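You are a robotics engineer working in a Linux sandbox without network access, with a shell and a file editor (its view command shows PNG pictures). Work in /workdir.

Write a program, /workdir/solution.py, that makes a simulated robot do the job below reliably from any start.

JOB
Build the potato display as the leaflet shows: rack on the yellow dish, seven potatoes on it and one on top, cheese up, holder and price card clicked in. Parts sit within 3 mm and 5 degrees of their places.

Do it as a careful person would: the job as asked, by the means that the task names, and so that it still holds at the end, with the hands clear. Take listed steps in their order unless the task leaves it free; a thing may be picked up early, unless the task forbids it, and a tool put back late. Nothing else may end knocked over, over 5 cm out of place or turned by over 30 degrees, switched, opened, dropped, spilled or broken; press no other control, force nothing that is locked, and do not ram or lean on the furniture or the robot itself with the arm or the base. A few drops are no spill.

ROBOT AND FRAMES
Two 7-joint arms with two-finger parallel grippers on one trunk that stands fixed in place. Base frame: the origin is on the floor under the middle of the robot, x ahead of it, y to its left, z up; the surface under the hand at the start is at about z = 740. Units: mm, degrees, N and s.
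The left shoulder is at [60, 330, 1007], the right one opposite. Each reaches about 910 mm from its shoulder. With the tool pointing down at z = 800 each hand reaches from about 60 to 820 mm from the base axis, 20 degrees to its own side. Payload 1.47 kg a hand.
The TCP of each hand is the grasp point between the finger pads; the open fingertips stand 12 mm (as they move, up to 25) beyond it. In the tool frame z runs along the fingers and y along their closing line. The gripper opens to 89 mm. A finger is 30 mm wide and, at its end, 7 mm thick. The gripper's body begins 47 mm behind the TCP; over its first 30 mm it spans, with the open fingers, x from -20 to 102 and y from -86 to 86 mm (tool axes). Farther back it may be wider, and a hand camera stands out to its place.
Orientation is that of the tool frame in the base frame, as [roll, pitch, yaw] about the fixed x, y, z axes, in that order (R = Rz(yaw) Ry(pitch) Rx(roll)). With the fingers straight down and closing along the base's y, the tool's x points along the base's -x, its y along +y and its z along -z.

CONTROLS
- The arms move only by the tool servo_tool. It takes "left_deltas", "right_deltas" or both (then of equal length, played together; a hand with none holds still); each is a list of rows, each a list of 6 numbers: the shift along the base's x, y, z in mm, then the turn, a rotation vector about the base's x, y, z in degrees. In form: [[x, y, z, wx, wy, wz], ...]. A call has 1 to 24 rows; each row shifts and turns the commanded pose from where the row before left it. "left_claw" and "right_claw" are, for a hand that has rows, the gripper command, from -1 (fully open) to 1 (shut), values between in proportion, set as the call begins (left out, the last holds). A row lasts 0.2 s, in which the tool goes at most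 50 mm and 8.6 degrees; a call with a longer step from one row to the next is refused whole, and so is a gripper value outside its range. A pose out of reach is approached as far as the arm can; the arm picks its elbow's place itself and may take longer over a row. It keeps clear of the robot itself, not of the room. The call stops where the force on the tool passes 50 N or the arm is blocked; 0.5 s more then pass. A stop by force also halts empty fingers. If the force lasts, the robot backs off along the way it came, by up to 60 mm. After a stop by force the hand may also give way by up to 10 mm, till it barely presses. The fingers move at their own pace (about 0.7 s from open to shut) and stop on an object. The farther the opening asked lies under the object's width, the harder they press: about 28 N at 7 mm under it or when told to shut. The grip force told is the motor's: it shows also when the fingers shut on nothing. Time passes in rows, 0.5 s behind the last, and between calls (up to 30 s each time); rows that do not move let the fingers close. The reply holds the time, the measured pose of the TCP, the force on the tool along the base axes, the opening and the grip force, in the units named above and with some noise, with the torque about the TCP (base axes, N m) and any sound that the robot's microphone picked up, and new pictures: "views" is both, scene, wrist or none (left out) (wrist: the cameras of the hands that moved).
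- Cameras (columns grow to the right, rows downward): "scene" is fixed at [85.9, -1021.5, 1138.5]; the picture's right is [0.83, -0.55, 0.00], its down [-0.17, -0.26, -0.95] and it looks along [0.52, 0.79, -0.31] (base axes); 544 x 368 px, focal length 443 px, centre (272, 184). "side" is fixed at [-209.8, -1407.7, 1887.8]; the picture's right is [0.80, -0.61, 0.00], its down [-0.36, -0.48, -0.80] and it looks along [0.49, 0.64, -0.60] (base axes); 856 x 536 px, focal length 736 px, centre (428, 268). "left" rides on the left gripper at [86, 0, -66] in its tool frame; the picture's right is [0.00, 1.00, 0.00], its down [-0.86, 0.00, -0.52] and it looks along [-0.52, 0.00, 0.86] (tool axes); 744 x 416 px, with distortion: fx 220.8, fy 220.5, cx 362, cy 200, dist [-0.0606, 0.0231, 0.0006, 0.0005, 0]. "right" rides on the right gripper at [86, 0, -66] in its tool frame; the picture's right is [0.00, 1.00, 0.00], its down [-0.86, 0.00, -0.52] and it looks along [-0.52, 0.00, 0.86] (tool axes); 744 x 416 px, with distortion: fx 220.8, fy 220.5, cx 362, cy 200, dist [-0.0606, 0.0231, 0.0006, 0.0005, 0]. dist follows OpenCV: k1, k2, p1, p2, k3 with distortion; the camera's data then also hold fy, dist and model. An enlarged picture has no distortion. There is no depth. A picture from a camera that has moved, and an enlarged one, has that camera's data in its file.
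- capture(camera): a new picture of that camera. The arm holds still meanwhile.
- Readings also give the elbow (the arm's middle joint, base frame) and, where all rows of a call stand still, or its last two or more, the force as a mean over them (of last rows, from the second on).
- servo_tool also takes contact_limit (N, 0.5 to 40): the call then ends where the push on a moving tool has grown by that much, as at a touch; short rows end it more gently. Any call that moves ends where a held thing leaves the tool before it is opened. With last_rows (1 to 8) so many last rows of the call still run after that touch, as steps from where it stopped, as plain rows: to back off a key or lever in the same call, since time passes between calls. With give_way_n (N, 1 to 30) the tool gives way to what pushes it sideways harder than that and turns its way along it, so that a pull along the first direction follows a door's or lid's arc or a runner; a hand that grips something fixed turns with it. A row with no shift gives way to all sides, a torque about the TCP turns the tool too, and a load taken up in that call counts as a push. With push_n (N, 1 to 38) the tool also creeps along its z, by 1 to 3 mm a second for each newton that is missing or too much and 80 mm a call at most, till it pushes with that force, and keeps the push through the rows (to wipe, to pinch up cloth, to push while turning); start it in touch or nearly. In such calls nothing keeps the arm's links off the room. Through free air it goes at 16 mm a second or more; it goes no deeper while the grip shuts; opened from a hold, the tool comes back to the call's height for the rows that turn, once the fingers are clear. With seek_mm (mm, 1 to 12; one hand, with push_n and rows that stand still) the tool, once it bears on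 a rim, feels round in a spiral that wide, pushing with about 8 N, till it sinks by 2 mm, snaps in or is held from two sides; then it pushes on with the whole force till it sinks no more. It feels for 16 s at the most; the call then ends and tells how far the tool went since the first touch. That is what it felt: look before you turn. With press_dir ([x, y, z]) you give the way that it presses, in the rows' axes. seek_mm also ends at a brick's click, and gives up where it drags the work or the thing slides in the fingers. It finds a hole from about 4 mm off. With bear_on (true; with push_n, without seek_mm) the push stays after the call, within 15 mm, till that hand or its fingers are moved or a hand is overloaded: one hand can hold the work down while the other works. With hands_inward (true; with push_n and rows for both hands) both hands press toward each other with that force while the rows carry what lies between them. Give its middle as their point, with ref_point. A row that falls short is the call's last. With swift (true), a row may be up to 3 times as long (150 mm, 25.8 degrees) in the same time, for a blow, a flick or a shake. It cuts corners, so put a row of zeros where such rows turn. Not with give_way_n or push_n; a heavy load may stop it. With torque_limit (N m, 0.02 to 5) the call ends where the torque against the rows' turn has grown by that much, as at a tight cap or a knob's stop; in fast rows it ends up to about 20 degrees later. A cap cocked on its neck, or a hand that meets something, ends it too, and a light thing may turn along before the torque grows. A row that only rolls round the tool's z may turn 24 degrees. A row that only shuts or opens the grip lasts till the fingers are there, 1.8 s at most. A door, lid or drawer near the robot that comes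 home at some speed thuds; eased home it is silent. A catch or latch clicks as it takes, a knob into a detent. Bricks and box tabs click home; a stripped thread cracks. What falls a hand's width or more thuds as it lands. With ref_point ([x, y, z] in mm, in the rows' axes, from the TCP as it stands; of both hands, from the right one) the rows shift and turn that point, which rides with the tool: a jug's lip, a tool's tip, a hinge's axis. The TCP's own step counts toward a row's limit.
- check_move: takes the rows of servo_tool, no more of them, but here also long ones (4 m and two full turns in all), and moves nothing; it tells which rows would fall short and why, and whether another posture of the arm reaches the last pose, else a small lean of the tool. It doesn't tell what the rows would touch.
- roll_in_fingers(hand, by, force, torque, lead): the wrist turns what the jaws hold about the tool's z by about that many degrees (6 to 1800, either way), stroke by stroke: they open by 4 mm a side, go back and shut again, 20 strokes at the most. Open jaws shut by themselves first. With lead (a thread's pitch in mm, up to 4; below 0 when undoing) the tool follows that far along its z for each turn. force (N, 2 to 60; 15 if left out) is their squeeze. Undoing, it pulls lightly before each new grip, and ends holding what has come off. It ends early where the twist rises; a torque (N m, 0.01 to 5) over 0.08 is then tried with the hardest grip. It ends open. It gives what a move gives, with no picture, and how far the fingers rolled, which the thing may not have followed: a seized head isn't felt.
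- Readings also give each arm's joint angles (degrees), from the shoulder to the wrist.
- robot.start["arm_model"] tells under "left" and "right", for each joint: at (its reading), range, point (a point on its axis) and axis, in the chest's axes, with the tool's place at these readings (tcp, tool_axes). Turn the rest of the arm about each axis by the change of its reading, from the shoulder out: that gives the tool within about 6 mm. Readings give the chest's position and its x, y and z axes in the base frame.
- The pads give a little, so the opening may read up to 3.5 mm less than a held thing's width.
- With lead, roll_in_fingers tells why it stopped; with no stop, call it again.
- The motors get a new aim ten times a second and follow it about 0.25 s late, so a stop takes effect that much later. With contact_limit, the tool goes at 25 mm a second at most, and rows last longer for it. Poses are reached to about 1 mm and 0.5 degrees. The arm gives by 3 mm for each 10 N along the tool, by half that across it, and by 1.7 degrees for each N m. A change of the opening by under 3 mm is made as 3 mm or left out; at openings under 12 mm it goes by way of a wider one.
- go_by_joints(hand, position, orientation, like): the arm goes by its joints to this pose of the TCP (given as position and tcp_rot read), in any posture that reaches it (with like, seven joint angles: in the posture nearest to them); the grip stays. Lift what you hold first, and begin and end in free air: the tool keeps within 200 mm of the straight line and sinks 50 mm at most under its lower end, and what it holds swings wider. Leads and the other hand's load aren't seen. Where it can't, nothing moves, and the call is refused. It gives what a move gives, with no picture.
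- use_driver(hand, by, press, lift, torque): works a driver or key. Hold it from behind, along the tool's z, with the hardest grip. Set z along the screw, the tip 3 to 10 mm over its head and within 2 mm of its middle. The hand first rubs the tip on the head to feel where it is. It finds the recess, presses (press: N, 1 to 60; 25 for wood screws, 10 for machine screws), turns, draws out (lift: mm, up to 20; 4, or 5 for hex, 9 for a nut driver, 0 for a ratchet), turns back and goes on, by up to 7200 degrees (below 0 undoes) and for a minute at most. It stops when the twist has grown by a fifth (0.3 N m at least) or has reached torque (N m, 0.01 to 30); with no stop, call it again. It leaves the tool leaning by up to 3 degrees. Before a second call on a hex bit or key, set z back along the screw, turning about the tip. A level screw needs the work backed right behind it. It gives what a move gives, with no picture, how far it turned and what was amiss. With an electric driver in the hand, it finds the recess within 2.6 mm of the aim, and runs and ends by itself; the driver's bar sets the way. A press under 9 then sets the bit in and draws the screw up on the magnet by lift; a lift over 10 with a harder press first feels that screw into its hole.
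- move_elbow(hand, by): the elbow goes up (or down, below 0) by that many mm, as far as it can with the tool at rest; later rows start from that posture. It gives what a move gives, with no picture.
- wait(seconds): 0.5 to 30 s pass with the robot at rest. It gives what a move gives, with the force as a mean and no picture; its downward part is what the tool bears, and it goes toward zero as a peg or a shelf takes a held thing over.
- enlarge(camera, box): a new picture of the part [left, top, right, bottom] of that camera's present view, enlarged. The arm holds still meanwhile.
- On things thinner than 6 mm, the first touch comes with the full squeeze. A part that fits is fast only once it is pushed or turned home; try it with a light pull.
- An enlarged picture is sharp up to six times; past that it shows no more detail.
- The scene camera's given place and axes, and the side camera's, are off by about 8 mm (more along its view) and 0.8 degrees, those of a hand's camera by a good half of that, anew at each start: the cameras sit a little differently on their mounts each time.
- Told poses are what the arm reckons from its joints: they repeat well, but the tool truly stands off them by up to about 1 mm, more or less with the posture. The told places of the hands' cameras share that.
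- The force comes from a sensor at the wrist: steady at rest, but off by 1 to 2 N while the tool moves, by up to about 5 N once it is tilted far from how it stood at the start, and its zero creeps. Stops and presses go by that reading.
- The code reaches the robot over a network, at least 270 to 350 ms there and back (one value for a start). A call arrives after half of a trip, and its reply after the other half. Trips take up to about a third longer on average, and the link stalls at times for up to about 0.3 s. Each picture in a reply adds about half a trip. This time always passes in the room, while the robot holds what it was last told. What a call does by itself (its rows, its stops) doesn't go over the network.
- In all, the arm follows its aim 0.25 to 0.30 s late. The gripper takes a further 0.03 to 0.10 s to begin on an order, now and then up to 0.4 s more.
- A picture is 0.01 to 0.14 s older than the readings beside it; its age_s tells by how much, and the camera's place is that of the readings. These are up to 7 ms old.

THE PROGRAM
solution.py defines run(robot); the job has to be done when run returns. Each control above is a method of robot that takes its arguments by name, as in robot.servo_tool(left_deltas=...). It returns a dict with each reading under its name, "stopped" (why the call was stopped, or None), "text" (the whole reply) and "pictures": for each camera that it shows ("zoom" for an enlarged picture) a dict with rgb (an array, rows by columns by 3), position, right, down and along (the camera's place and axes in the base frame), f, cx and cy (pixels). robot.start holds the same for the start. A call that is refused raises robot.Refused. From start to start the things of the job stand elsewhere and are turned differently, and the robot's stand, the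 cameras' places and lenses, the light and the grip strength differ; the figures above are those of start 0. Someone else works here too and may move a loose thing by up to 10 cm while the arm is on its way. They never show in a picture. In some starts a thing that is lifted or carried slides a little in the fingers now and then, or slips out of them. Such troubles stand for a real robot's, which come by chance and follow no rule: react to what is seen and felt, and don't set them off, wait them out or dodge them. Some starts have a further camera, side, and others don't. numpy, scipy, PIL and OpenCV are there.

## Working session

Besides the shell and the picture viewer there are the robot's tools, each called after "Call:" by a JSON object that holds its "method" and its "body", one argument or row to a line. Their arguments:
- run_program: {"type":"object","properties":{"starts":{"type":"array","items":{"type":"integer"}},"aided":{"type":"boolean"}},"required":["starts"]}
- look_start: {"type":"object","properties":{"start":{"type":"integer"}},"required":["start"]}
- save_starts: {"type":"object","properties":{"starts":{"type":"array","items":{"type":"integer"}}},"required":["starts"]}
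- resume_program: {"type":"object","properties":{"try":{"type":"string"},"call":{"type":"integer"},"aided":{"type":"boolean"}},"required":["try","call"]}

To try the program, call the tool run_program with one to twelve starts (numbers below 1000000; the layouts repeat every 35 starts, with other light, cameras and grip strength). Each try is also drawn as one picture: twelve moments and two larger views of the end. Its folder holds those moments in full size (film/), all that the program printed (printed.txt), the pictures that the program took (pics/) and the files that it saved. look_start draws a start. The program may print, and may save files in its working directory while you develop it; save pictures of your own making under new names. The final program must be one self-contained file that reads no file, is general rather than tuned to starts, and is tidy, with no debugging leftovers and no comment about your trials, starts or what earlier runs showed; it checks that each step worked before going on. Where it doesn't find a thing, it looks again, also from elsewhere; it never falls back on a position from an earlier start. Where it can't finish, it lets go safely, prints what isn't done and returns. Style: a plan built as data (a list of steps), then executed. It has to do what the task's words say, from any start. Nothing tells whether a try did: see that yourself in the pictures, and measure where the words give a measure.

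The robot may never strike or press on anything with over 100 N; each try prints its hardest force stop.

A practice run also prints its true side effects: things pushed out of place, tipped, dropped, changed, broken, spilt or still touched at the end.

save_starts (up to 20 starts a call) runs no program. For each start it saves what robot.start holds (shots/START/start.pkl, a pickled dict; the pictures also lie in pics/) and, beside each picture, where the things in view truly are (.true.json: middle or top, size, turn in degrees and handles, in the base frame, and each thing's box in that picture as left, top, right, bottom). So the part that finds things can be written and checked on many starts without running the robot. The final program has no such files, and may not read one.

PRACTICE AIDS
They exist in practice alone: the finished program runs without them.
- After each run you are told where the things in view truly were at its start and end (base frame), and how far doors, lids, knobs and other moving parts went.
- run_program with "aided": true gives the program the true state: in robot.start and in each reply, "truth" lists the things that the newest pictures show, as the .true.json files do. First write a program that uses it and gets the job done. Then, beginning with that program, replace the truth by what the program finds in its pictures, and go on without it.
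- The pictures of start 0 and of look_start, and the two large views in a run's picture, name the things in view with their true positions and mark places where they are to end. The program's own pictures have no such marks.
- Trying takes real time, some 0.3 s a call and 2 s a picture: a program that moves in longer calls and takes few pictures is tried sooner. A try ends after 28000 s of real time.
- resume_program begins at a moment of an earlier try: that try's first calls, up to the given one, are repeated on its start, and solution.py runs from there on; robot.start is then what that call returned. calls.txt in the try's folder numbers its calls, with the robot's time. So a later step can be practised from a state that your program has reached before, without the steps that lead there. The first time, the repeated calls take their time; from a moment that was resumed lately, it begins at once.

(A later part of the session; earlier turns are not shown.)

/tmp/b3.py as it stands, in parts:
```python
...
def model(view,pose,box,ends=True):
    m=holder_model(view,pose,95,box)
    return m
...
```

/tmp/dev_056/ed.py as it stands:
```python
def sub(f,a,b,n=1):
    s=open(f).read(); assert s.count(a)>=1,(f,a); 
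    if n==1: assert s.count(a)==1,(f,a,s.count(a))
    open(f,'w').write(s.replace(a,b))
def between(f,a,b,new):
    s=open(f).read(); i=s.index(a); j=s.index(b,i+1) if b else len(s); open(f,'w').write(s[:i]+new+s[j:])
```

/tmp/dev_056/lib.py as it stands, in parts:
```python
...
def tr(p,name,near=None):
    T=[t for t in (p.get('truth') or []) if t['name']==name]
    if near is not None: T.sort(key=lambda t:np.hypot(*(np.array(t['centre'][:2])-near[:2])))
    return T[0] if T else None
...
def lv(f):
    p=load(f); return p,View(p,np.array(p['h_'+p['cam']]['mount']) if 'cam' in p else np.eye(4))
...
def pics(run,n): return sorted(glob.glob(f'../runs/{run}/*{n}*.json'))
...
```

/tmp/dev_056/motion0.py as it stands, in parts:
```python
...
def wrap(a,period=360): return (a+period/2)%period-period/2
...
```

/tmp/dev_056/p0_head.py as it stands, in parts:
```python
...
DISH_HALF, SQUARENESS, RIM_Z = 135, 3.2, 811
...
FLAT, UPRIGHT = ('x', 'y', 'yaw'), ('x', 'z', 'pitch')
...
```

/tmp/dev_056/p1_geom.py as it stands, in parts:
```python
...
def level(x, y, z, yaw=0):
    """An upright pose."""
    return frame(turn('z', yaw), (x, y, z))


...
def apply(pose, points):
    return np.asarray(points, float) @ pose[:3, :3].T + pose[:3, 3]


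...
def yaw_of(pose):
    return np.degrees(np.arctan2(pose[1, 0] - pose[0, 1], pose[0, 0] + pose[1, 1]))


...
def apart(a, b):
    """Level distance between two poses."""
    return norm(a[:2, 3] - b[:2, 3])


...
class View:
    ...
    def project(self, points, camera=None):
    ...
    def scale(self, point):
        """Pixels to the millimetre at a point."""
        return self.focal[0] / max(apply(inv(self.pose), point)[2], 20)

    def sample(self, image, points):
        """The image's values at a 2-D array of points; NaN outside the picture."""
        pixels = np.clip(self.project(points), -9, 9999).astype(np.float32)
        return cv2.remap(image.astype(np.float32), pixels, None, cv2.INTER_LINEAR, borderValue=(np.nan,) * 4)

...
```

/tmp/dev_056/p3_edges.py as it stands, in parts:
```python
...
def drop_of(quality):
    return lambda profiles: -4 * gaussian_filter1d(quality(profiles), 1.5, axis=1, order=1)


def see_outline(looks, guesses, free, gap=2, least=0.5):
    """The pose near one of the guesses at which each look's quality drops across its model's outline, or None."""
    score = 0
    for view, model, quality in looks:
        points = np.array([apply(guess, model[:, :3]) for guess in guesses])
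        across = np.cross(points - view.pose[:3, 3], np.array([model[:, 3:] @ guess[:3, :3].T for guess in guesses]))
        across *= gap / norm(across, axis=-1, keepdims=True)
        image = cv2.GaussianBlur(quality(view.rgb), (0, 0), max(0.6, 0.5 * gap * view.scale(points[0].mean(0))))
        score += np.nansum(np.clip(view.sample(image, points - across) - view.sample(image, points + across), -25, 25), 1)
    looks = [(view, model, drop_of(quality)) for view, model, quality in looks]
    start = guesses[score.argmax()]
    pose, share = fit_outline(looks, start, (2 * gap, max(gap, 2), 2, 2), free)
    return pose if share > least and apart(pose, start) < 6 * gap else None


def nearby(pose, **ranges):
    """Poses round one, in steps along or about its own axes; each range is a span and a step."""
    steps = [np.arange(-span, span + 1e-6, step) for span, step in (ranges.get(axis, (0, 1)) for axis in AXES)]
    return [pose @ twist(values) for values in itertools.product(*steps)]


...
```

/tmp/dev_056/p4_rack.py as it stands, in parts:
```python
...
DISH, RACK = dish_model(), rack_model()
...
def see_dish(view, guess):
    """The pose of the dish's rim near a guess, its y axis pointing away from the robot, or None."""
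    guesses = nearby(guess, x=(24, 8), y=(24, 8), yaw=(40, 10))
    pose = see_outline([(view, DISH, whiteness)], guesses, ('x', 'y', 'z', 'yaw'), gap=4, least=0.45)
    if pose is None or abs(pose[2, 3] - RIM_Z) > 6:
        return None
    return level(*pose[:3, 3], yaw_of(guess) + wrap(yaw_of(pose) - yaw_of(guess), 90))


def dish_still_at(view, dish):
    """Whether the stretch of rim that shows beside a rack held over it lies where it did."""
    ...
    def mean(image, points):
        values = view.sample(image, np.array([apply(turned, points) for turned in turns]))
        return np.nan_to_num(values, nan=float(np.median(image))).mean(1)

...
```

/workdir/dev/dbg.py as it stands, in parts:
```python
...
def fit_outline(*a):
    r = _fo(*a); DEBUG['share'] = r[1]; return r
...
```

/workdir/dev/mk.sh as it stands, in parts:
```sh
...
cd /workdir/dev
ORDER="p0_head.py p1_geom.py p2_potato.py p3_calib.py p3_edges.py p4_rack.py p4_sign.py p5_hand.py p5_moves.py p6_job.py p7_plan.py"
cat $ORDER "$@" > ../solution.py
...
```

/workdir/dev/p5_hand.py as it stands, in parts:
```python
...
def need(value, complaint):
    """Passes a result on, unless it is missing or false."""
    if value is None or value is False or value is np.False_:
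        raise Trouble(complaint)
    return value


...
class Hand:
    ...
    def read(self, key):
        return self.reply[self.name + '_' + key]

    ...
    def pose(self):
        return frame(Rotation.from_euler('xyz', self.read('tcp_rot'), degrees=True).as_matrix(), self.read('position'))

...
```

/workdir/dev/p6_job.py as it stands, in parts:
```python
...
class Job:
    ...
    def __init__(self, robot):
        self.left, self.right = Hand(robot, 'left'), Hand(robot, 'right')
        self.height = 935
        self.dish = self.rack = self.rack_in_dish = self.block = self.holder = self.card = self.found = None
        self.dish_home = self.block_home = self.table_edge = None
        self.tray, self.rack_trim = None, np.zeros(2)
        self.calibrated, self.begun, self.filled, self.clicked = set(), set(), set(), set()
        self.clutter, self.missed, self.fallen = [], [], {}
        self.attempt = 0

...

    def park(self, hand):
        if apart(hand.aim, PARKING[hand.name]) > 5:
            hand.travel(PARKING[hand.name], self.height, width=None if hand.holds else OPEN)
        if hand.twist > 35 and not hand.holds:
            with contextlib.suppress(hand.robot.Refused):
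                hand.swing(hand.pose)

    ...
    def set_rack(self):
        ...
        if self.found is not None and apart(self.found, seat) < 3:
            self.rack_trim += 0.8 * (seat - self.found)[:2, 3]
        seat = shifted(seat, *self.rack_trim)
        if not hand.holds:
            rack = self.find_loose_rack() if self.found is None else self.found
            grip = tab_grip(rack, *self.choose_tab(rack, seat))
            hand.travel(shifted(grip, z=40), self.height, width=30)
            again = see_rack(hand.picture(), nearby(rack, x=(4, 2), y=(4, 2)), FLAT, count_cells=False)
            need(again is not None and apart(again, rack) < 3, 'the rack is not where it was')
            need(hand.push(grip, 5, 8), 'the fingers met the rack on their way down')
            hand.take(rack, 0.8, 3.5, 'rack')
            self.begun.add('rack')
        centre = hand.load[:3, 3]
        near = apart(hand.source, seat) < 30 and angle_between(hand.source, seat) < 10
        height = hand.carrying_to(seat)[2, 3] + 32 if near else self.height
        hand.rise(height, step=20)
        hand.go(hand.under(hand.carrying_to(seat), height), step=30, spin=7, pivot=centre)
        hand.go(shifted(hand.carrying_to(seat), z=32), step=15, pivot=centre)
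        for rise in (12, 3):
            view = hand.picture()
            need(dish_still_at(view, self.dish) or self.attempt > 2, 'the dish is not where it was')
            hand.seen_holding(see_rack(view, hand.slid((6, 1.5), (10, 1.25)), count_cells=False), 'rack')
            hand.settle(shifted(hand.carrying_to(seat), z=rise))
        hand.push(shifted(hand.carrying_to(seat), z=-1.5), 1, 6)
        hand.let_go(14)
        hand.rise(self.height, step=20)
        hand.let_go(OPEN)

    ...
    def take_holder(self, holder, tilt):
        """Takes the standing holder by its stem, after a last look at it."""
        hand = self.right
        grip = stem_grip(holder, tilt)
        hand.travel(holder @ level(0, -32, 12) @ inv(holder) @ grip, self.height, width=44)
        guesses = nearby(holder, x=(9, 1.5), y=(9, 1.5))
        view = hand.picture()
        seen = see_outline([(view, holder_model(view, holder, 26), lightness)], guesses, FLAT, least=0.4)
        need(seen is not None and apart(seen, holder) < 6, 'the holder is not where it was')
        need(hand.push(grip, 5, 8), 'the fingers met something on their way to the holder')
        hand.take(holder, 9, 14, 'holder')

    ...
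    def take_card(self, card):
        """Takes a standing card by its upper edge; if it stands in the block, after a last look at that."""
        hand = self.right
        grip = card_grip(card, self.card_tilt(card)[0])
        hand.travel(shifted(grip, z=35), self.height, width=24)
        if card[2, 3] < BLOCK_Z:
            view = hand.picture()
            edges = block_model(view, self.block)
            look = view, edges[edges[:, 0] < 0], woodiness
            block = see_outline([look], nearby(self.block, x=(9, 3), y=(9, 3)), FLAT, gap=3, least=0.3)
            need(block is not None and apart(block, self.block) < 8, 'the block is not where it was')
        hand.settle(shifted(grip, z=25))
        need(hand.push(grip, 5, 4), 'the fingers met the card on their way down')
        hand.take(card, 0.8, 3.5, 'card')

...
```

```bash
cd /workdir/dev; cat > /tmp/d1.py <<'E'
from lib import *
fs=pics('057_start245','finddish_rz')
print(len(fs))
p,v=lv(fs[10]); print(fs[10]); print({k:(type(x)) for k,x in p.items()}); print(tr(p,'yellow dish') or [t['name'] for t in p['truth']])
print(p['job'].keys() if 'job' in p else '')
E
./py /tmp/d1.py; cat util.py | head -40; cat dbg.py | head -90
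```

```text
58
../runs/057_start245/092_finddish_rz.json
{'position': <class 'numpy.ndarray'>, 'right': <class 'numpy.ndarray'>, 'down': <class 'numpy.ndarray'>, 'along': <class 'numpy.ndarray'>, 'f': <class 'float'>, 'cx': <class 'float'>, 'cy': <class 'float'>, 'age_s': <class 'float'>, 'truth': <class 'list'>, 'h_left': <class 'dict'>, 'h_right': <class 'dict'>, 'cam': <class 'str'>, 'job': <class 'dict'>, 'rgb': <class 'numpy.ndarray'>}
['square yellow dish', 'potato rack', 'cheese potato', 'cheese potato', 'cheese potato', 'cheese potato', 'cheese potato', 'cheese potato', 'cheese potato', 'cheese potato', 'card holder', 'cheese potato price card', 'uncapped kale pouch', 'uncapped carrot pouch', 'uncapped kale pouch', 'uncapped carrot pouch']
dict_keys(['dish', 'rack', 'block'])
import json, glob, pickle, os
import numpy as np, cv2
from PIL import Image
def load(path):
    path=path.replace('.png','').replace('.json','')
    d=json.load(open(path+'.json'))
    for k in ('position','right','down','along','dist'):
        if k in d: d[k]=np.array(d[k],float)
    d['rgb']=np.array(Image.open(path+'.png').convert('RGB'))
    return d
def Rcam(p):
    R=np.array([p['right'],p['down'],p['along']],float)
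    u,s,vt=np.linalg.svd(R); return u@vt
def K(p): return np.array([[p['f'],0,p['cx']],[0,p.get('fy',p['f']),p['cy']],[0,0,1.]])
def proj(p,X):
    X=np.atleast_2d(np.asarray(X,float)); c=(X-p['position'])@Rcam(p).T
    x=c[:,0]/c[:,2]; y=c[:,1]/c[:,2]
    if p.get('dist') is not None:
        k1,k2,p1,p2,k3=p['dist']; r2=x*x+y*y; g=1+k1*r2+k2*r2*r2+k3*r2**3
        x,y=x*g+2*p1*x*y+p2*(r2+2*x*x), y*g+p1*(r2+2*y*y)+2*p2*x*y
    return np.c_[p['f']*x+p['cx'],p.get('fy',p['f'])*y+p['cy']]
def rays(p,uv):
    uv=np.atleast_2d(np.asarray(uv,float))
    d=p.get('dist')
    n=cv2.undistortPointsIter(uv.reshape(-1,1,2),K(p),None if d is None else np.array(d),None,None,(3,50,1e-9)).reshape(-1,2)
    r=np.c_[n,np.ones(len(n))]@Rcam(p)
    return r/np.linalg.norm(r,axis=1,keepdims=True)
def back(p,uv,z):
    r=rays(p,uv); t=(z-p['position'][2])/r[:,2]
    return p['position']+r*t[:,None]
def tri(obs):
    A=np.zeros((3,3)); b=np.zeros(3)
    for p,uv in obs:
        r=rays(p,uv)[0]; M=np.eye(3)-np.outer(r,r); A+=M; b+=M@p['position']
    return np.linalg.solve(A,b)
def sheet(ims,cols,out,scale=1.0):
    ims=[Image.open(i).convert('RGB') if isinstance(i,str) else Image.fromarray(i) for i in ims]
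    if scale!=1: ims=[i.resize((int(i.width*scale),int(i.height*scale)),Image.LANCZOS) for i in ims]
    w=max(i.width for i in ims); h=max(i.height for i in ims)
    W=Image.new('RGB',(w*cols,h*((len(ims)+cols-1)//cols)))


# ======== debugging hooks
import json as _json, functools as _ft, traceback as _tb, time as _time
from PIL import Image as _Image
np.set_printoptions(suppress=True, linewidth=200, precision=1)
TAG = ['x']
DEBUG = {}
_fo = fit_outline
def fit_outline(*a):
    r = _fo(*a); DEBUG['share'] = r[1]; return r
_count = [0]
TRUTH = {}
_log = open('log.txt', 'w'); _trace = open('trace.txt', 'w')
def log(*a):
    print(*a, file=_log, flush=True)


class Spy:
    def __init__(self, robot):
        self.__dict__['r'] = robot
        self.__dict__['hands'] = {}
        self.__dict__['n'] = [0]

    def __getattr__(self, k):
        v = getattr(self.r, k)
        if not callable(v) or k == 'Refused':
            return v

        def call(**kw):
            out = v(**kw)
            self.n[0] += 1
            TRUTH['clock'], TRUTH['n'] = out.get('clock', TRUTH.get('clock')), self.n[0]
            if out.get('truth'):
                TRUTH['last'] = out['truth']
            for name, p in (out.get('pictures') or {}).items():
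                cam = kw.get('camera', name)
                _count[0] += 1
                f = '%03d_%s_%s%s' % (_count[0], TAG[-1], cam[0], 'z' if name == 'zoom' else 'w')
                TRUTH['pic'] = f
                _Image.fromarray(p['rgb']).save(f + '.png', compress_level=1)
                d = {a: (b.tolist() if hasattr(b, 'tolist') else b) for a, b in p.items() if a != 'rgb'}
                d['truth'] = out.get('truth')
                for n, h in self.hands.items():
                    d['h_' + n] = dict(tcp=h.read('position'), rot=h.read('tcp_rot'), width=h.read('width'), mount=h.mount.tolist(), load=None if h.load is None else h.load.tolist())
                d['cam'] = cam
                d['job'] = {a: getattr(JOB[0], a).tolist() for a in ('dish', 'rack', 'block', 'holder') if getattr(JOB[0], a, None) is not None}
                _json.dump(d, open(f + '.json', 'w'))
            if k == 'go_by_joints':
                log('    joints #%d %.0fs' % (self.n[0], out['clock']), kw['hand'], np.round(out[kw['hand'] + '_joint angles']).astype(int).tolist(), out[kw['hand'] + '_position'], out['stopped'])
            if k == 'servo_tool':
                n = 'left' if 'left_deltas' in kw else 'right'
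                print(self.n[0], '%.0f' % out['clock'], TAG[-1], n[0], len(kw[n + '_deltas']), out[n + '_position'], out[n + '_tcp_rot'], 'F', out[n + '_contact_force'], 'w', out[n + '_width'], np.round(out[n + '_joint angles']).astype(int).tolist(), out['stopped'] and out['stopped'][:60], file=_trace, flush=True)
                notes = [l for l in out['text'].split('\n') if 'joints allow' not in l and not ('force on the tool changed' in l and TAG[-1] in ('setpotato', 'setrack', 'moveaside', 'drag', 'takelyingholder')) and not l.startswith(('left_', 'right_', 'chest', 'clock'))]
                n = 'left' if 'left_deltas' in kw else 'right'
                q = np.round(out[n + '_joint angles']).astype(int).tolist()
                if abs(q[4]) > 140 or abs(q[6]) > 172:
                    if TRUTH.get('q') != q: notes.append('WRIST')
                    TRUTH['q'] = q
                notes = [n for n in notes if not n.startswith('stops so far')]
                if notes:
                    log('    ! #%d %s %.0fs %s' % (self.n[0], TAG[-1], out['clock'], n[0]), out[n + '_position'], out[n + '_contact_force'], out[n + '_width'], q, ' | '.join(notes)[:170])
            return out
        return call


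def true(name, near=None):
    T = [t for t in TRUTH.get('last', []) if t['name'] == name]
    if near is not None:
        T.sort(key=lambda t: norm(np.array(t['centre']) - near[:3] + (0, 0, 20)))
    return T[0] if T else None


def brief(t):
    return '' if t is None else 'T(%d %d %d yaw %d tilt %d)' % (*t['centre'], t['yaw'], t['tilt'])


def show(P):
    return 'None' if P is None else '(%.1f %.1f %.1f yaw %.1f tilt %.1f)' % (*P[:3, 3], yaw_of(P), tilt_of(P))


def six(M):
    return np.round(np.r_[M[:3, 3], Rotation.from_matrix(M[:3, :3]).as_rotvec(degrees=True)], 1).tolist()


def _tagged(name, f):
    @_ft.wraps(f)
    def g(*a, **k):
        TAG.append(name)
        try:
```

View /workdir/runs/057_start245/092_finddish_rz.png

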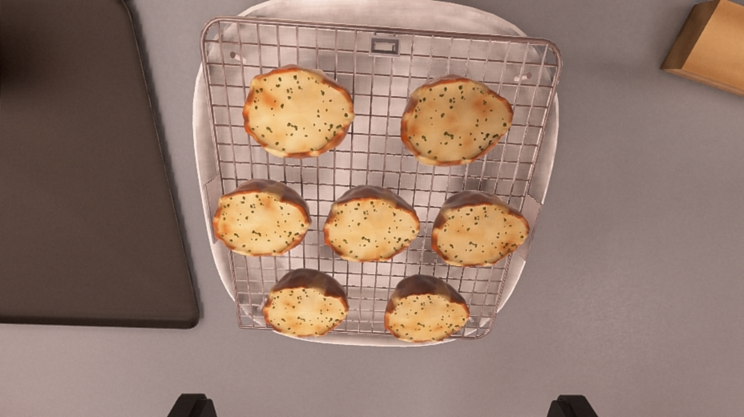

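```bash
cd /workdir/dev; cat > /tmp/d2.py <<'E'
from lib import *
import lib, random, collections
random.seed(1); rng=np.random.default_rng(1)
fs=[]
for run in sorted(glob.glob('../runs/04[3469]_*')+glob.glob('../runs/05[357]_*')):
    f=sorted(glob.glob(run+'/*finddish_rz.json'))
    if not f: continue
    fs+=[f[0], f[len(f)//2], f[-1]]
fs+=pics('057_start245','finddish_rz')[8:14]
def coarse(view,model,quality,guesses,gap):
    points = np.array([apply(guess, model[:, :3]) for guess in guesses])
    across = np.cross(points - view.pose[:3, 3], np.array([model[:, 3:] @ guess[:3, :3].T for guess in guesses]))
    across *= gap / norm(across, axis=-1, keepdims=True)
    image = cv2.GaussianBlur(quality(view.rgb), (0, 0), max(0.6, 0.5 * gap * view.scale(points[0].mean(0))))
    return view.sample(image, points - across) - view.sample(image, points + across)
V={'c25':lambda d:np.clip(d,-25,25),'c12':lambda d:np.clip(d,-12,12),'c6':lambda d:np.clip(d,-6,6),'c12_0':lambda d:np.clip(d,-4,12),'c25_0':lambda d:np.clip(d,0,25),'c12_00':lambda d:np.clip(d,0,12)}
R=collections.defaultdict(list); names=[]
t0=time.time()
for f in fs:
    p,v=lv(f); t=tr(p,'square yellow dish')
    if t is None: continue
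    T=level(*t['centre'][:2],RIM_Z,t['yaw'])
    uv=v.project(T[None,:3,3])[0]
    if abs(uv[0]-372)>60 or abs(uv[1]-200)>60: continue
    for trial in range(2):
        g=T@level(*rng.uniform(-1,1,2)*(1.5,16)[trial],0,rng.uniform(-1,1)*(1,35)[trial])
        G=nearby(g,x=(24, 8), y=(24, 8), yaw=(40, 10))
        d=coarse(v,DISH,whiteness,G,4); cache={}
        for k,fn in V.items():
            i=np.nansum(fn(d),1).argmax()
            if i not in cache: cache[i]=fit_outline([(v,DISH,drop_of(whiteness))],G[i],(8,4,2,2),('x','y','z','yaw'))
            P,s=cache[i]
            R[k,trial].append((apart(level(*P[:2,3],RIM_Z),T),s,abs(wrap(yaw_of(P)-yaw_of(T),90))))
    names.append(f)
print(len(names),time.time()-t0)
for k in sorted(R):
    A=np.array(R[k]); ok=(A[:,0]<4)&(A[:,1]>0.45)&(A[:,2]<3)
    print(k,ok.sum(),'of',len(A),'wrong accepted',((A[:,1]>0.45)&~ok).sum(),np.percentile(A[:,1],[0,2,10,50]),[names[i][8:24] for i in np.where(~ok)[0]][:8])
E
./py /tmp/d2.py
```

```text
220 30.123335361480713
('c12', 0) 213 of 220 wrong accepted 0 [0.2  0.32 0.84 0.9 ] ['044_start191/120', '049_start222/138', '049_start226/143', '053_start58/153_', '053_start62/088_', '057_start245/072', '057_start245/092']
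('c12', 1) 206 of 220 wrong accepted 0 [0.19 0.24 0.83 0.9 ] ['043_start175/088', '043_start181/132', '044_start190/093', '046_start211/136', '049_start222/094', '049_start222/138', '049_start224/124', '049_start226/143']
('c12_0', 0) 216 of 220 wrong accepted 0 [0.21 0.72 0.84 0.9 ] ['049_start226/143', '053_start62/088_', '057_start245/072', '057_start245/092']
('c12_0', 1) 215 of 220 wrong accepted 0 [0.19 0.46 0.84 0.9 ] ['044_start190/093', '049_start224/124', '053_start58/153_', '053_start59/146_', '053_start62/088_']
('c12_00', 0) 215 of 220 wrong accepted 0 [0.24 0.48 0.84 0.9 ] ['046_start218/082', '053_start62/088_', '057_start255/122', '057_start245/072', '057_start245/092']
('c12_00', 1) 218 of 220 wrong accepted 0 [0.25 0.79 0.84 0.9 ] ['044_start190/093', '055_start127/092']
('c25', 0) 213 of 220 wrong accepted 0 [0.2  0.28 0.84 0.9 ] ['043_start176/090', '044_start191/120', '049_start222/138', '049_start226/143', '053_start58/153_', '053_start62/088_', '057_start245/092']
('c25', 1) 206 of 220 wrong accepted 0 [0.2  0.23 0.83 0.9 ] ['043_start175/088', '043_start181/096', '043_start181/132', '043_start182/122', '044_start190/093', '044_start191/120', '049_start222/138', '049_start224/124']
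('c25_0', 0) 216 of 220 wrong accepted 0 [0.25 0.72 0.84 0.9 ] ['043_start176/090', '046_start218/082', '049_start226/143', '055_start151/098']
('c25_0', 1) 214 of 220 wrong accepted 0 [0.25 0.3  0.84 0.9 ] ['044_start190/093', '049_start226/143', '053_start62/088_', '055_start127/092', '055_start151/098', '057_start253/082']
('c6', 0) 211 of 220 wrong accepted 0 [0.2  0.27 0.84 0.9 ] ['043_start175/119', '043_start176/090', '044_start191/120', '049_start222/138', '049_start226/143', '053_start58/153_', '053_start62/088_', '057_start245/072']
('c6', 1) 200 of 220 wrong accepted 0 [0.19 0.23 0.8  0.9 ] ['043_start175/088', '044_start187/095', '044_start187/143', '044_start190/093', '044_start190/141', '046_start211/136', '046_start214/087', '046_start214/122']
```

```bash
cd /workdir/dev; python3 - <<'E'
s=open('/tmp/d2.py').read()
a=s.index("V={"); b=s.index("R=coll")
s=s[:a]+"V={'c25':lambda d:np.clip(d,-25,25)}\n"+s[b:]
a=s.index("        for k,fn in V.items():")
s=s[:a]+'''        order=np.argsort(-np.nansum(np.clip(d,-25,25),1))
        for rank,i in enumerate(order[:12]):
            P,sh=fit_outline([(v,DISH,drop_of(whiteness))],G[i],(8,4,2,2),('x','y','z','yaw'))
            err=apart(level(*P[:2,3],RIM_Z),T)
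            if err>4: R['wrong'].append(sh)
            if sh>0.55: break
        R[trial].append((rank,sh,err))
        # negatives
    g=T@level(*rng.choice([-1,1],2)*rng.uniform(60,110,2),0,rng.uniform(-40,40))
    G=nearby(g,x=(24, 8), y=(24, 8), yaw=(40, 10)); d=coarse(v,DISH,whiteness,G,4)
    for i in np.argsort(-np.nansum(np.clip(d,-25,25),1))[:4]:
        P,sh=fit_outline([(v,DISH,drop_of(whiteness))],G[i],(8,4,2,2),('x','y','z','yaw'))
        if apart(level(*P[:2,3],RIM_Z),T)>4: R['neg'].append(sh)
for t in (0,1):
    A=np.array(R[t]); print(t,np.bincount(A[:,0].astype(int)),np.percentile(A[:,1],[0,1,2,10]),A[:,2].max())
for k in ('wrong','neg'): print(k,len(R[k]),np.percentile(R[k],[50,90,99,100]))
'''
open('/tmp/d3.py','w').write(s)
E
./py /tmp/d3.py
```

```text
0 [213   4   1   0   0   0   1   0   0   0   0   1] [0.22 0.78 0.8  0.85] 26.215753119279896
1 [201   9   5   1   1   2   0   0   0   0   0   1] [0.23 0.78 0.8  0.84] 25.746858569087838
wrong 71 [0.26 0.35 0.4  0.41]
neg 880 [0.16 0.24 0.33 0.44]
```

```bash
cd /workdir/dev; for g in "x=(24, 4), y=(24, 4), yaw=(40, 10)" "x=(24, 6), y=(24, 6), yaw=(40, 5)"; do sed "s/x=(24, 8), y=(24, 8), yaw=(40, 10)/$g/g; s/R\[trial\].append((rank,sh,err))/R[trial].append((rank,sh,err)); rank>2 and print(f,trial,rank,sh,P[2,3])/" /tmp/d3.py > /tmp/d4.py; echo $g; ./py /tmp/d4.py; done
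```

```text
x=(24, 4), y=(24, 4), yaw=(40, 10)
../runs/049_start226/143_finddish_rz.json 0 3 0.8333333333333334 811.1685297338404
../runs/053_start58/153_finddish_rz.json 1 5 0.83 811.6470667399983
../runs/053_start59/146_finddish_rz.json 1 3 0.78 811.333168110972
0 [219   0   0   1] [0.68 0.79 0.8  0.85] 3.125097750077103
1 [215   2   1   1   0   1] [0.68 0.79 0.8  0.84] 3.12485616605025
wrong 15 [0.25 0.31 0.34 0.34]
neg 880 [0.16 0.25 0.34 0.44]
x=(24, 6), y=(24, 6), yaw=(40, 5)
../runs/049_start222/138_finddish_rz.json 1 7 0.8252427184466019 812.1405523836571
../runs/049_start226/143_finddish_rz.json 0 11 0.25 803.8317606402807
../runs/053_start58/153_finddish_rz.json 0 8 0.83 811.6468318213247
../runs/053_start58/153_finddish_rz.json 1 11 0.225 801.2431575067543
../runs/053_start59/146_finddish_rz.json 1 4 0.78 811.3326009857525
0 [216   2   0   0   0   0   0   0   1   0   0   1] [0.25 0.78 0.8  0.85] 26.722603558888995
1 [215   1   1   0   1   0   0   1   0   0   0   1] [0.23 0.78 0.8  0.84] 20.547863727853553
wrong 48 [0.25 0.3  0.35 0.37]
neg 880 [0.16 0.24 0.33 0.41]
```

```bash
cd /workdir/dev; python3 - <<'E'
from ed import sub
sub('p3_edges.py','''def see_outline(looks, guesses, free, gap=2, least=0.5):''','''def see_outline(looks, guesses, free, gap=2, least=0.5, tries=1):''')
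sub('p3_edges.py','''    start = guesses[score.argmax()]
    pose, share = fit_outline(looks, start, (2 * gap, max(gap, 2), 2, 2), free)
    return pose if share > least and apart(pose, start) < 6 * gap else None
''','''    for start in (guesses[k] for k in np.argsort(-score)[:tries]):
        pose, share = fit_outline(looks, start, (2 * gap, max(gap, 2), 2, 2), free)
        if share > least and apart(pose, start) < 6 * gap:
            return pose
    return None
''')
sub('p4_rack.py','''    guesses = nearby(guess, x=(24, 8), y=(24, 8), yaw=(40, 10))
    pose = see_outline([(view, DISH, whiteness)], guesses, ('x', 'y', 'z', 'yaw'), gap=4, least=0.45)''','''    guesses = nearby(guess, x=(24, 4), y=(24, 4), yaw=(40, 10))
    pose = see_outline([(view, DISH, whiteness)], guesses, FLAT + ('z',), gap=4, tries=10)''')
E
grep -n "FLAT\|UPRIGHT\|AXES" p0_head.py; grep -n "setrack" ../runs/057_start254/log.txt | head -30;  grep -n "setrack" ../runs/057_start250/log.txt | head; cat p5_hand.py
```

```text
83:AXES = ('x', 'y', 'z', 'roll', 'pitch', 'yaw')
84:FLAT, UPRIGHT = ('x', 'y', 'yaw'), ('x', 'z', 'pitch')
25:    020_setrack_rw see_rack None 0.39 T(498 -452 765 yaw -87 tilt 0)
26:  TROUBLE #78 ['x', 'setrack'] the rack is not where it was
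29:    023_setrack_rw see_rack None 0.38 T(498 -452 765 yaw -87 tilt 0)
30:  TROUBLE #96 ['x', 'setrack'] the rack is not where it was
33:    026_setrack_rw see_rack None 0.38 T(498 -452 765 yaw -87 tilt 0)
34:  TROUBLE #114 ['x', 'setrack'] the rack is not where it was
37:    029_setrack_rw see_rack None 0.38 T(498 -452 765 yaw -87 tilt 0)
38:  TROUBLE #132 ['x', 'setrack'] the rack is not where it was
41:    032_setrack_rw see_rack (499.6 -448.4 760.0 yaw -86.5 tilt 0.0) 0.47 T(498 -452 765 yaw -87 tilt 0)
42:  TROUBLE #150 ['x', 'setrack'] the rack is not where it was
45:    035_setrack_rw see_rack (499.9 -448.5 760.0 yaw -86.6 tilt 0.0) 0.45 T(498 -452 765 yaw -87 tilt 0)
46:  TROUBLE #168 ['x', 'setrack'] the rack is not where it was
27:    021_setrack_rw see_rack None 0.30 T(516 -540 765 yaw 25 tilt 0)
28:  TROUBLE #82 ['x', 'setrack'] the rack is not where it was
31:    024_setrack_rw see_rack (516.0 -541.1 760.0 yaw 25.4 tilt 0.0) 0.43 T(516 -540 765 yaw 25 tilt 0)
32:    025_setrack_rw see_rack (608.7 -157.3 850.5 yaw -85.5 tilt 0.8) 0.78 T(608 -157 852 yaw -86 tilt 1)
34:    026_setrack_rw see_rack (607.4 -155.7 830.5 yaw -85.0 tilt 0.2) 0.77 T(606 -155 832 yaw -85 tilt 0)
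40:    028_setrack_rw see_rack (608.3 -155.3 818.4 yaw -85.0 tilt 0.3) 0.83 T(607 -156 820 yaw -85 tilt 0)
41:    029_setrack_rw see_rack (607.8 -158.2 849.0 yaw -85.0 tilt 0.7) 0.77 T(607 -158 851 yaw -85 tilt 1)
43:    030_setrack_rw see_rack (608.4 -157.3 830.4 yaw -85.4 tilt 0.2) 0.76 T(608 -157 832 yaw -86 tilt 0)


# ---------------------------------------------------------------- the hands

class Trouble(Exception):
    """Something did not go as it should."""


def need(value, complaint):
    """Passes a result on, unless it is missing or false."""
    if value is None or value is False or value is np.False_:
        raise Trouble(complaint)
    return value


def tool(point, facing, tilt=0):
    """A tool pose: its camera's side faces that way, and its fingers lean that way from straight down."""
    return frame(turn('z', facing) @ turn('y', -tilt) @ np.diag([1.0, -1.0, -1.0]), point)


def facing_of(pose):
    return np.degrees(np.arctan2(pose[1, 0] + pose[0, 1], pose[0, 0] - pose[1, 1]))


class Hand:
    """One arm with its gripper, its camera and what it holds."""

    def __init__(self, robot, name):
        self.robot, self.name, self.reply = robot, name, robot.start
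        self.aim = self.pose
        model = robot.start['arm_model'][name]
        self.shoulder_sense = np.sign(model['axis'][0][2])
        self.wrist_sense = np.sign(np.dot(model['axis'][6], model['tool_axes'][2]))
        self.shoulder = np.array(SHOULDERS[name], float)
        self.lens = View(robot.start['pictures'][name])
        self.camera = inv(self.pose) @ self.lens.told
        self.mount = np.eye(4)
        self.load = self.source = self.load_width = None
        self.heard_snap = False

    def read(self, key):
        return self.reply[self.name + '_' + key]

    @property
    def pose(self):
        return frame(Rotation.from_euler('xyz', self.read('tcp_rot'), degrees=True).as_matrix(), self.read('position'))

    @property
    def holds(self):
        return self.load is not None and 0.85 * self.load_width - 0.6 < self.read('width') < self.load_width + 12

    @property
    def twist(self):
        """How far the upper arm is turned about its length, or the forearm beyond what a leaning hand needs."""
        angles = np.abs(self.read('joint angles'))
        return max(angles[2], angles[4] - 30)

    def bearing(self, pose):
        x, y = pose[:2, 3] - self.shoulder[:2]
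        return np.degrees(np.arctan2(y, x))

    def wrist_turn(self, pose):
        return abs(wrap(self.bearing(pose) - facing_of(pose)))

    def stretch(self, pose):
        """How far the wrist joint is from the shoulder at a tool pose."""
        offset = apply(inv(pose), self.shoulder) + (0, 0, WRIST[1])
        return np.hypot(offset[2], norm(offset[:2]) - WRIST[0])

    def clearance(self, pose, balls):
        """How far the hand and its wrist stay from some balls (rows of x, y, z and radius) at a tool pose."""
        toward = apply(inv(pose), self.shoulder)[:2]
        body = np.array(HAND_BALLS + [(*(WRIST[0] * toward / norm(toward)), -WRIST[1], 65)])
        return (norm(apply(pose, body[:, :3])[:, None] - balls[:, :3], axis=-1) - body[:, 3:] - balls[:, 3]).min()

    def easiest(self, poses, ease=EASY_REACH):
        """The first pose that is reached with ease, else the one that stretches the arm least."""
        return min(poses, key=lambda pose: max(ease, self.stretch(pose)))

    def send(self, rows, width=None, **options):
        if width is not None:
            options[self.name + '_claw'] = float(np.clip(1 - 2 * width / OPEN, -1, 1))
        self.reply = self.robot.servo_tool(**{self.name + '_deltas': np.array(rows, float).tolist()}, **options)
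        self.heard_snap = self.heard_snap or 'snap' in self.reply['text']
        if self.reply['stopped']:
            self.aim = self.pose
        return not self.reply['stopped']

    def path(self, goal, step, spin, pivot):
        """Poses from the present aim to the goal: the pivot goes straight, the wrist the way that its range allows."""
        swing = wrap(facing_of(goal) - facing_of(self.aim))
        wrist = self.wrist_sense * self.read('joint angles')[6] + wrap(self.bearing(goal) - self.bearing(self.aim))
        if abs(wrist - swing) > 165 and abs(swing) > 20:
            swing = min(swing, swing - np.sign(swing) * 360, key=lambda s: abs(wrist - s))
        axes = self.aim[:3, :3]
        lean = Rotation.from_matrix(turn('z', -swing) @ goal[:3, :3] @ axes.T).as_rotvec(degrees=True)
        start, end = apply(self.aim, pivot), apply(goal, pivot)
        count = int(np.ceil(max(1, norm(end - start) / step, (abs(swing) + norm(lean)) / spin)))
        return [frame(turn('z', swing * part) @ Rotation.from_rotvec(lean * part, degrees=True).as_matrix() @ axes,
                      start + (end - start) * part) @ frame(origin=-np.array(pivot, float))
                for part in np.linspace(0, 1, count + 1)[1:]]

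    def follow(self, poses, **options):
        """Goes through poses, a row for each; False where the arm was stopped."""
        rows = [[*(b[:3, 3] - a[:3, 3]), *Rotation.from_matrix(b[:3, :3] @ a[:3, :3].T).as_rotvec(degrees=True)]
                for a, b in zip([self.aim] + poses, poses)]
        if not all(self.send(rows[k:k + 24], **options) for k in range(0, len(rows), 24)):
            return False
        self.aim = poses[-1]
        return True

    def push(self, goal, step, force, **options):
        """Goes slowly toward a pose; False where it met that much resistance first."""
        need('leant on' not in self.reply['text'], f'the {self.name} arm touches something')
        return self.follow(self.path(goal, step, 2, (0, 0, 0)), contact_limit=force, **options)

    def go(self, goal, step=40, spin=8, pivot=(0, 0, 0), **options):
        """Goes straight to a pose in free air."""
        for _ in range(3):
            need(self.follow(self.path(goal, step, spin, pivot), **options), f'the {self.name} hand was stopped')
            for _ in range(2):
                if norm(self.pose[:3, 3] - goal[:3, 3]) < 5 and angle_between(self.pose, goal) < 3:
                    return
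                need(norm(self.read('contact_force')) < 15, f'the {self.name} hand has met something')
                self.pause()
            self.aim = self.pose
        raise Trouble(f'the {self.name} hand cannot get to where it should')

    def under(self, pose, height):
        """A pose raised to a height, or as far toward it as the arm reaches."""
        raised = [shifted(pose, z=rise) for rise in np.arange(height - pose[2, 3], 0, -10)]
        return self.easiest(raised + [pose], REACH)

    def rise(self, height, **options):
        if self.aim[2, 3] < height - 2:
            self.go(self.under(self.aim, height), **options)

    def drawn_in(self, pose, way):
        """A pose brought that much nearer to the shoulder."""
        return shifted(pose, *turn('z', self.bearing(pose)) @ (-way, 0, 0))

    def in_reach(self, pose):
        """A pose drawn in toward the shoulder as far as the arm's reach asks."""
        return self.easiest([self.drawn_in(pose, way) for way in range(0, 150, 5)], REACH)

    def aloft(self, pose, height):
        """A pose that is at least at a height, drawn in as far as the arm's reach asks there."""
        return self.in_reach(shifted(pose, z=max(0, height - pose[2, 3])))

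    def travel(self, goal, height, **options):
        """Goes up to a height, across, and down to the goal; nearer the shoulder where that way is out of reach."""
        self.rise(height, step=25)
        if self.aim[2, 3] < height - 20:
            self.go(self.aloft(self.aim, height), step=25)
        over = self.under(goal, height)
        stops = [self.aloft(goal, height), over] if over[2, 3] < height - 20 else [over]
        excess = max(map(self.stretch, self.path(stops[0], 40, 8, (0, 0, 0)))) - REACH - 12
        if excess > 0:
            stops = [self.drawn_in(pose, excess + 5) for pose in (self.aim, stops[0])] + stops
        for pose in stops:
            self.go(pose, **options)
        if self.aim[2, 3] > goal[2, 3]:
            self.go(goal, step=25)

    def withdraw(self, height):
        """Draws back along the fingers and up to a height, coming in toward the shoulder where reach asks for it."""
        back = self.aim @ level(0, 0, -30 if self.aim[2, 3] < height else 0)
        for pose in (self.in_reach(back), self.aloft(back, height)):
            self.go(pose, step=15)

    def settle(self, goal):
        """Goes to a pose close by and takes out what the arm is off."""
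        for _ in range(3):
            self.go(goal, step=10, spin=2)
            self.pause()
            if norm(self.pose[:3, 3] - goal[:3, 3]) < 0.4 and angle_between(self.pose, goal) < 0.25:
                break
            self.aim = self.pose

    def swing(self, goal, like=None):
        """Goes to a pose by the joints; unless a posture is given, the elbow ends over the line from shoulder to hand."""
        bearing = self.bearing(goal)
        wrist = self.wrist_sense * wrap(bearing - facing_of(goal))
        like = like or (self.shoulder_sense * bearing, -20, 0, 125, 0, 70, wrist)
        angles = Rotation.from_matrix(goal[:3, :3]).as_euler('xyz', degrees=True)
        self.reply = self.robot.go_by_joints(hand=self.name, position=goal[:3, 3].tolist(), orientation=angles.tolist(),
                                             like=[float(angle) for angle in like])
        self.aim = self.pose

    def pause(self):
        self.send([[0] * 6])

    def ease_off(self):
        """Stops aiming beyond where the hand is; an empty one also yields to what pushes it."""
        self.pause()
        self.aim, push = self.pose, np.array(self.read('contact_force'))
        if not self.holds and norm(push) > 10:
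            self.follow([shifted(self.aim, *15 * push / norm(push))])

    def take(self, thing, least, most, name):
        """Shuts the fingers on a thing whose width lies between two bounds."""
        self.send([[0] * 6] * 2, width=max(0, least - 8))
        need(least < self.read('width') < most, f'the fingers did not close on the {name}')
        self.load, self.source, self.load_width = inv(self.pose) @ thing, thing, self.read('width')
        self.load[1, 3] = (inv(self.aim) @ thing)[1, 3]

    def let_go(self, width):
        self.send([[0] * 6] * 2, width=width)
        self.load = None

    def is_fast(self):
        """Eases off what is held and pulls lightly on it; True where it does not come along."""
        self.follow([shifted(self.aim, z=max(0, self.pose[2, 3] - self.aim[2, 3]))])
        start = self.aim
        if self.push(shifted(start, z=12), 1, 3) or not self.holds:
            return False
        self.follow([start])
        return True

    def carrying_to(self, pose):
        """The tool pose that puts what is held at a pose."""
        return pose @ inv(self.load)

    def slid(self, shift, pitch):
        """Poses that what is held may have slid to between the pads; each range is a span and a step."""
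        return [pose @ self.load for pose in nearby(self.pose, x=shift, z=shift, pitch=pitch)]

    def seen_holding(self, pose, name):
        self.load = inv(self.pose) @ need(pose, f'the {name} is not seen in the fingers')

    def eye_at(self, point, facing, tilt):
        """The tool pose that puts the camera at a point."""
        pose = tool((0, 0, 0), facing, tilt)
        return shifted(pose, *(np.array(point) - (pose @ self.camera)[:3, 3]))

    def eye_on(self, point, distance, facing, tilt):
        """The tool pose from which the camera looks at a point."""
        along = (tool((0, 0, 0), facing, tilt) @ self.camera)[:3, 2]
        return self.eye_at(np.array(point) - distance * along, facing, tilt)

    def eye_over(self, point, height):
        """A tool pose from which the camera sees a point from that far above, clear of the fingers."""
        poses = [self.eye_at(point + (height * np.tan(np.radians(17 - tilt)), 0, height), 0, tilt)
                 for tilt in (0, 10, 20, 30)]
        return self.in_reach(self.easiest(poses))

    def picture(self):
        self.pause()
        return View(self.robot.capture(camera=self.name)['pictures'][self.name], self.mount)

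    def close_up(self, point, half):
        """An enlarged picture of what lies within that many millimetres of a point."""
        self.pause()
        camera = self.pose @ self.camera @ self.mount
        corners = np.array(point) + half * np.r_[np.eye(3)[:2], -np.eye(3)[:2]] @ camera[:3, :3].T
        pixels = self.lens.project(corners, camera)
        size = np.array(self.lens.rgb.shape[1::-1])
        low = np.clip(pixels.min(0), 0, size - 60)
        high = np.clip(pixels.max(0), low + 60, size)
        box = [int(value) for value in (*low, *high)]
        return View(self.robot.enlarge(camera=self.name, box=box)['pictures']['zoom'], self.mount)
```

View /workdir/runs/057_start254/020_setrack_rw.png

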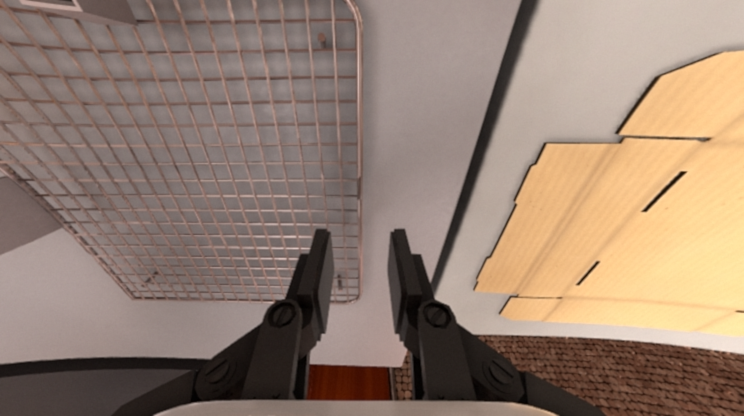

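```bash
cd /workdir/dev; python3 - <<'E'
from ed import sub
sub('p6_job.py','''        self.clutter, self.missed, self.fallen = [], [], {}
''','''        self.clutter, self.missed, self.fallen, self.doubts = [], [], {}, collections.Counter()
''')
sub('p6_job.py','''    def park(self, hand):''','''    def last_look(self, name, shown):
        """Breaks off where a last look misses a thing; if it is found there again and again, touch has to tell."""
        self.doubts[name] += not shown
        need(shown or self.doubts[name] > 2, f'the {name} is not where it was')

    def park(self, hand):''')
sub('p6_job.py','''            need(again is not None and apart(again, rack) < 3, 'the rack is not where it was')''','''            self.last_look('rack', again is not None and apart(again, rack) < 3)''')
sub('p6_job.py','''            need(dish_still_at(view, self.dish) or self.attempt > 2, 'the dish is not where it was')''','''            self.last_look('dish', dish_still_at(view, self.dish))''')
sub('p6_job.py','''        need(seen is not None and apart(seen, holder) < 6, 'the holder is not where it was')''','''        self.last_look('holder', seen is not None and apart(seen, holder) < 6)''')
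sub('p6_job.py','''            need(block is not None and apart(block, self.block) < 8, 'the block is not where it was')''','''            self.last_look('block', block is not None and apart(block, self.block) < 8)''')
E
cat p0_head.py; grep -n "findblock\|in hand holder\|takeholder\|lineupholder\|mount" ../runs/057_start250/log.txt | cut -c1-200
```

```text
"""Builds the potato display: rack on the dish, seven potatoes and one on top, holder and price card clicked in.

Everything is measured with the hand cameras, by fitting the parts' shapes to enlarged pictures. The right hand builds;
the left one hands over potatoes that lie too far off and watches the card go in. PLAN, at the end, lists the steps.
Poses are 4 x 4 matrices in the base frame; lengths are in millimetres, angles in degrees.
"""
import collections
import contextlib
import itertools

import cv2
import numpy as np
from numpy.linalg import inv, norm
from scipy.ndimage import gaussian_filter1d
from scipy.optimize import least_squares
from scipy.spatial import cKDTree
from scipy.spatial.transform import Rotation

# The herb specks on a potato's cheese, in the axes that the potato has on the leaflet.
SPECKS = np.array([
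    (-29.10, -10.43, 1.13), (-26.98, 4.61, -0.56), (-26.58, 1.42, -0.73), (-25.06, 10.02, -0.39),
    (-23.79, -14.21, -0.33), (-22.75, 10.89, -1.10), (-19.91, 16.21, 0.17), (-19.79, -10.53, -1.53),
    (-17.23, 1.25, -0.74), (-15.44, -18.29, -0.93), (-14.97, 5.33, -0.46), (-12.78, 13.59, -1.05),
    (-11.20, -21.28, 0.15), (-11.20, 17.04, 0.01), (-10.70, 3.22, -0.03), (-6.97, 11.25, -0.71),
    (-6.20, 7.87, 0.52), (-5.82, -12.51, -0.35), (-5.22, 12.42, -0.90), (-4.94, -7.53, 0.06),
    (-4.85, 10.79, -0.65), (-2.39, 18.46, -0.55), (-0.99, 16.00, -1.09), (-0.22, 13.31, -0.98),
    (3.14, -12.67, 0.07), (5.49, 18.26, -0.58), (6.74, -20.35, 0.75), (8.40, -6.05, 0.48),
    (10.96, 1.68, 0.94), (11.10, -1.01, 0.80), (11.66, -9.02, 0.01), (13.59, 11.51, -0.50),
    (15.22, -5.07, 0.64), (15.99, 2.47, 0.85), (18.25, 7.62, 0.10), (18.57, -6.66, 0.48),
    (20.98, -9.88, 1.74), (23.60, -6.00, 1.64), (27.82, 0.50, 1.50),
])

POTATO_GRIP, POTATO_HALF, POTATO_Z = (-0.7, -1.6, -5), (33.5, 26.5), 785

# Where the leaflet puts each potato's cheese, in the rack's axes (y toward the holder's socket).
PLACES = {
    'back right': (48, 70, 40.5), 'back left': (-48, 70, 40.5),
    'right': (77, 0, 40.5), 'middle': (0, 0, 40.5), 'left': (-77, 0, 40.5),
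    'front right': (48, -70, 40.5), 'front left': (-48, -70, 40.5),
    'top': (0, 0, 80.5),
}

# The parts' shapes in their own axes (a box is its lowest and highest corner), and their heights on the table.
TABLE_MIDDLE, TABLE_HALF, TABLE_Z = (600, -200), (420, 660), 740
DISH_HALF, SQUARENESS, RIM_Z = 135, 3.2, 811
RACK_HALF, PITCH, RACK_Z = 117.5, 235 / 19, 760
SOCKET = np.array([0, 108, 24])
BLOCK, BLOCK_Z = ((-115, -22, -28), (115, 22, 0)), 768
BAR = (-48.5, -4.5, 115), (48.5, 4.5, 131)
BAR_FRONT = (-48.5, -4.5, 115), (48.5, -4.2, 131)
STEM = (-6, -1.5, 0), (6, 1.5, 115)
CARD = (-45, -1, 0), (45, 1, 70)

# The arms: shoulders, the wrist joint's offset beside and behind the TCP, and how far that joint goes from the shoulder.
SHOULDERS = {'left': (60, 330, 1007), 'right': (60, -330, 1007)}
WRIST = (76, 247)
REACH, EASY_REACH = 630, 555
LEVEL_POSTURE = (-103, 21, 0, 126, 48, 115, 113)
OPEN, HOOK_REACH = 88.7, 112
CAMERA_CORNERS = [(102, -25, -47), (102, 25, -47)]

# Balls (x, y, z, radius) that cover the hand and what it has to keep clear of.
HAND_BALLS = [(0, 55, -55, 32), (0, -55, -55, 32), (0, 0, -70, 40), (86, 0, -66, 25), (-35, 0, -115, 32),
              (0, 0, -150, 42), (0, 0, -200, 42), (0, 0, -260, 45)]
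RACK_BALLS = [(117, 0, 15, 22), (-117, 0, 15, 22), (0, 108, 15, 12)]
SIGN_BALLS = [(x, 108, z, 8) for x in (-45, 0, 45) for z in (120, 155, 185)]
BLOCK_BALLS = [(x, 0, -22, 25) for x in range(-100, 101, 25)] + [(x, 0, 33, 18) for x in (28, 58, 88)]

# Where the cameras look from: over the table (with the hand's tilt), for the tray, and from the tray's middle.
VIEWPOINTS = [((600, -380, 1220), 26), ((680, -400, 1200), 15), ((580, -540, 1160), 10), ((620, -200, 1200), 20)]
LOOKOUTS = [(540, 150, 1130), (600, 60, 1100), (480, 260, 1130)]
TRAY_VIEWS = [(-45, 0, 430), (-170, -90, 400), (-130, 90, 400)]

# Facing, tilt, distance and sidestep of the views of one potato that calibrate a camera.
CALIBRATION_VIEWS = [(-80, 0, 150, 0), (0, 20, 190, 90), (0, 20, 280, 0), (0, 20, 190, -90), (80, 0, 150, 0)]

# Spots that are searched for room: for a potato (from the tray's middle), the holder, and a hand at the table's edge.
FREE_SPOTS = [*itertools.product((-88, -44, 0), (-75, -37, 0, 37)),
              *itertools.product((-215, -265), (-60, -20, -100, 20, -140, 60))]
OPEN_GROUND = list(itertools.product(range(400, 601, 40), (-590, -540, -640)))
FREE_EDGE, EDGE_VIEW = (230, -635), (300, -635, 1020)

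AXES = ('x', 'y', 'z', 'roll', 'pitch', 'yaw')
FLAT, UPRIGHT = ('x', 'y', 'yaw'), ('x', 'z', 'pitch')
ATTEMPTS = 6
10:    mount [2.8, -2.4, -3.4, -0.2, -0.6, 0.1] (446.5 85.2 784.5 yaw 177.3 tilt 0.1) 0.08
20:    mount [5.0, 0.4, -12.3, 0.4, -0.5, -0.2] (448.3 86.4 787.4 yaw 177.4 tilt 0.3) 0.07
49:    033_findblock_rz see_block (830.6 -471.6 768.0 yaw -65.4 tilt 0.0) 0.55 T(827 -472 754 yaw -65 tilt 0)
51:    033_findblock_rz see_outline (803.2 -416.8 746.0 yaw -65.3 tilt 0.0) 0.85 
52:    034_takeholder_rw see_outline (800.1 -417.6 746.0 yaw -65.3 tilt 0.0) 0.98 
53:    035_findblock_rz see_block (707.1 -474.1 768.0 yaw -108.2 tilt 0.0) 0.58 T(705 -477 754 yaw -108 tilt 0)
197:    119_findblock_rz see_block (707.0 -478.0 768.0 yaw -108.0 tilt 0.0) 0.57 T(705 -477 754 yaw -108 tilt 0)
202:    121_findblock_rz see_block (708.3 -473.8 768.0 yaw -108.2 tilt 0.0) 0.52 T(705 -477 754 yaw -108 tilt 0)
203:    121_findblock_rz see_outline (723.7 -420.2 746.0 yaw -109.1 tilt 0.0) 0.95 
204:    122_takeholder_rw see_outline (721.5 -419.4 746.0 yaw -108.9 tilt 0.0) 0.71 
205:    124_lineupholder_rz see_outline (682.5 -197.4 865.7 yaw -85.2 tilt 3.4) 0.81 
206:    in hand holder [-0.6, -5.4, -9.8, -3.4, 0.6, 0.3]
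207:    125_lineupholder_rw see_rack (608.8 -156.3 817.9 yaw -85.3 tilt 0.4) 0.60 T(608 -156 820 yaw -86 tilt 0)
208:    125_lineupholder_rw see_outline (715.3 -146.5 847.1 yaw -85.7 tilt 0.2) 0.67 
216:    128_findblock_rz see_block (708.3 -471.9 768.0 yaw -107.9 tilt 0.0) 0.61 T(705 -475 754 yaw -108 tilt 0)
217:    128_findblock_rz see_outline (689.9 -529.8 746.0 yaw -108.2 tilt 0.0) 0.98 
230:    133_findblock_rz see_block (709.5 -472.3 768.0 yaw -108.1 tilt 0.0) 0.56 T(706 -476 754 yaw -108 tilt 0)
232:    134_findblock_rz see_block (831.8 -470.2 768.0 yaw -66.1 tilt 0.0) 0.56 T(828 -470 754 yaw -66 tilt 0)
```

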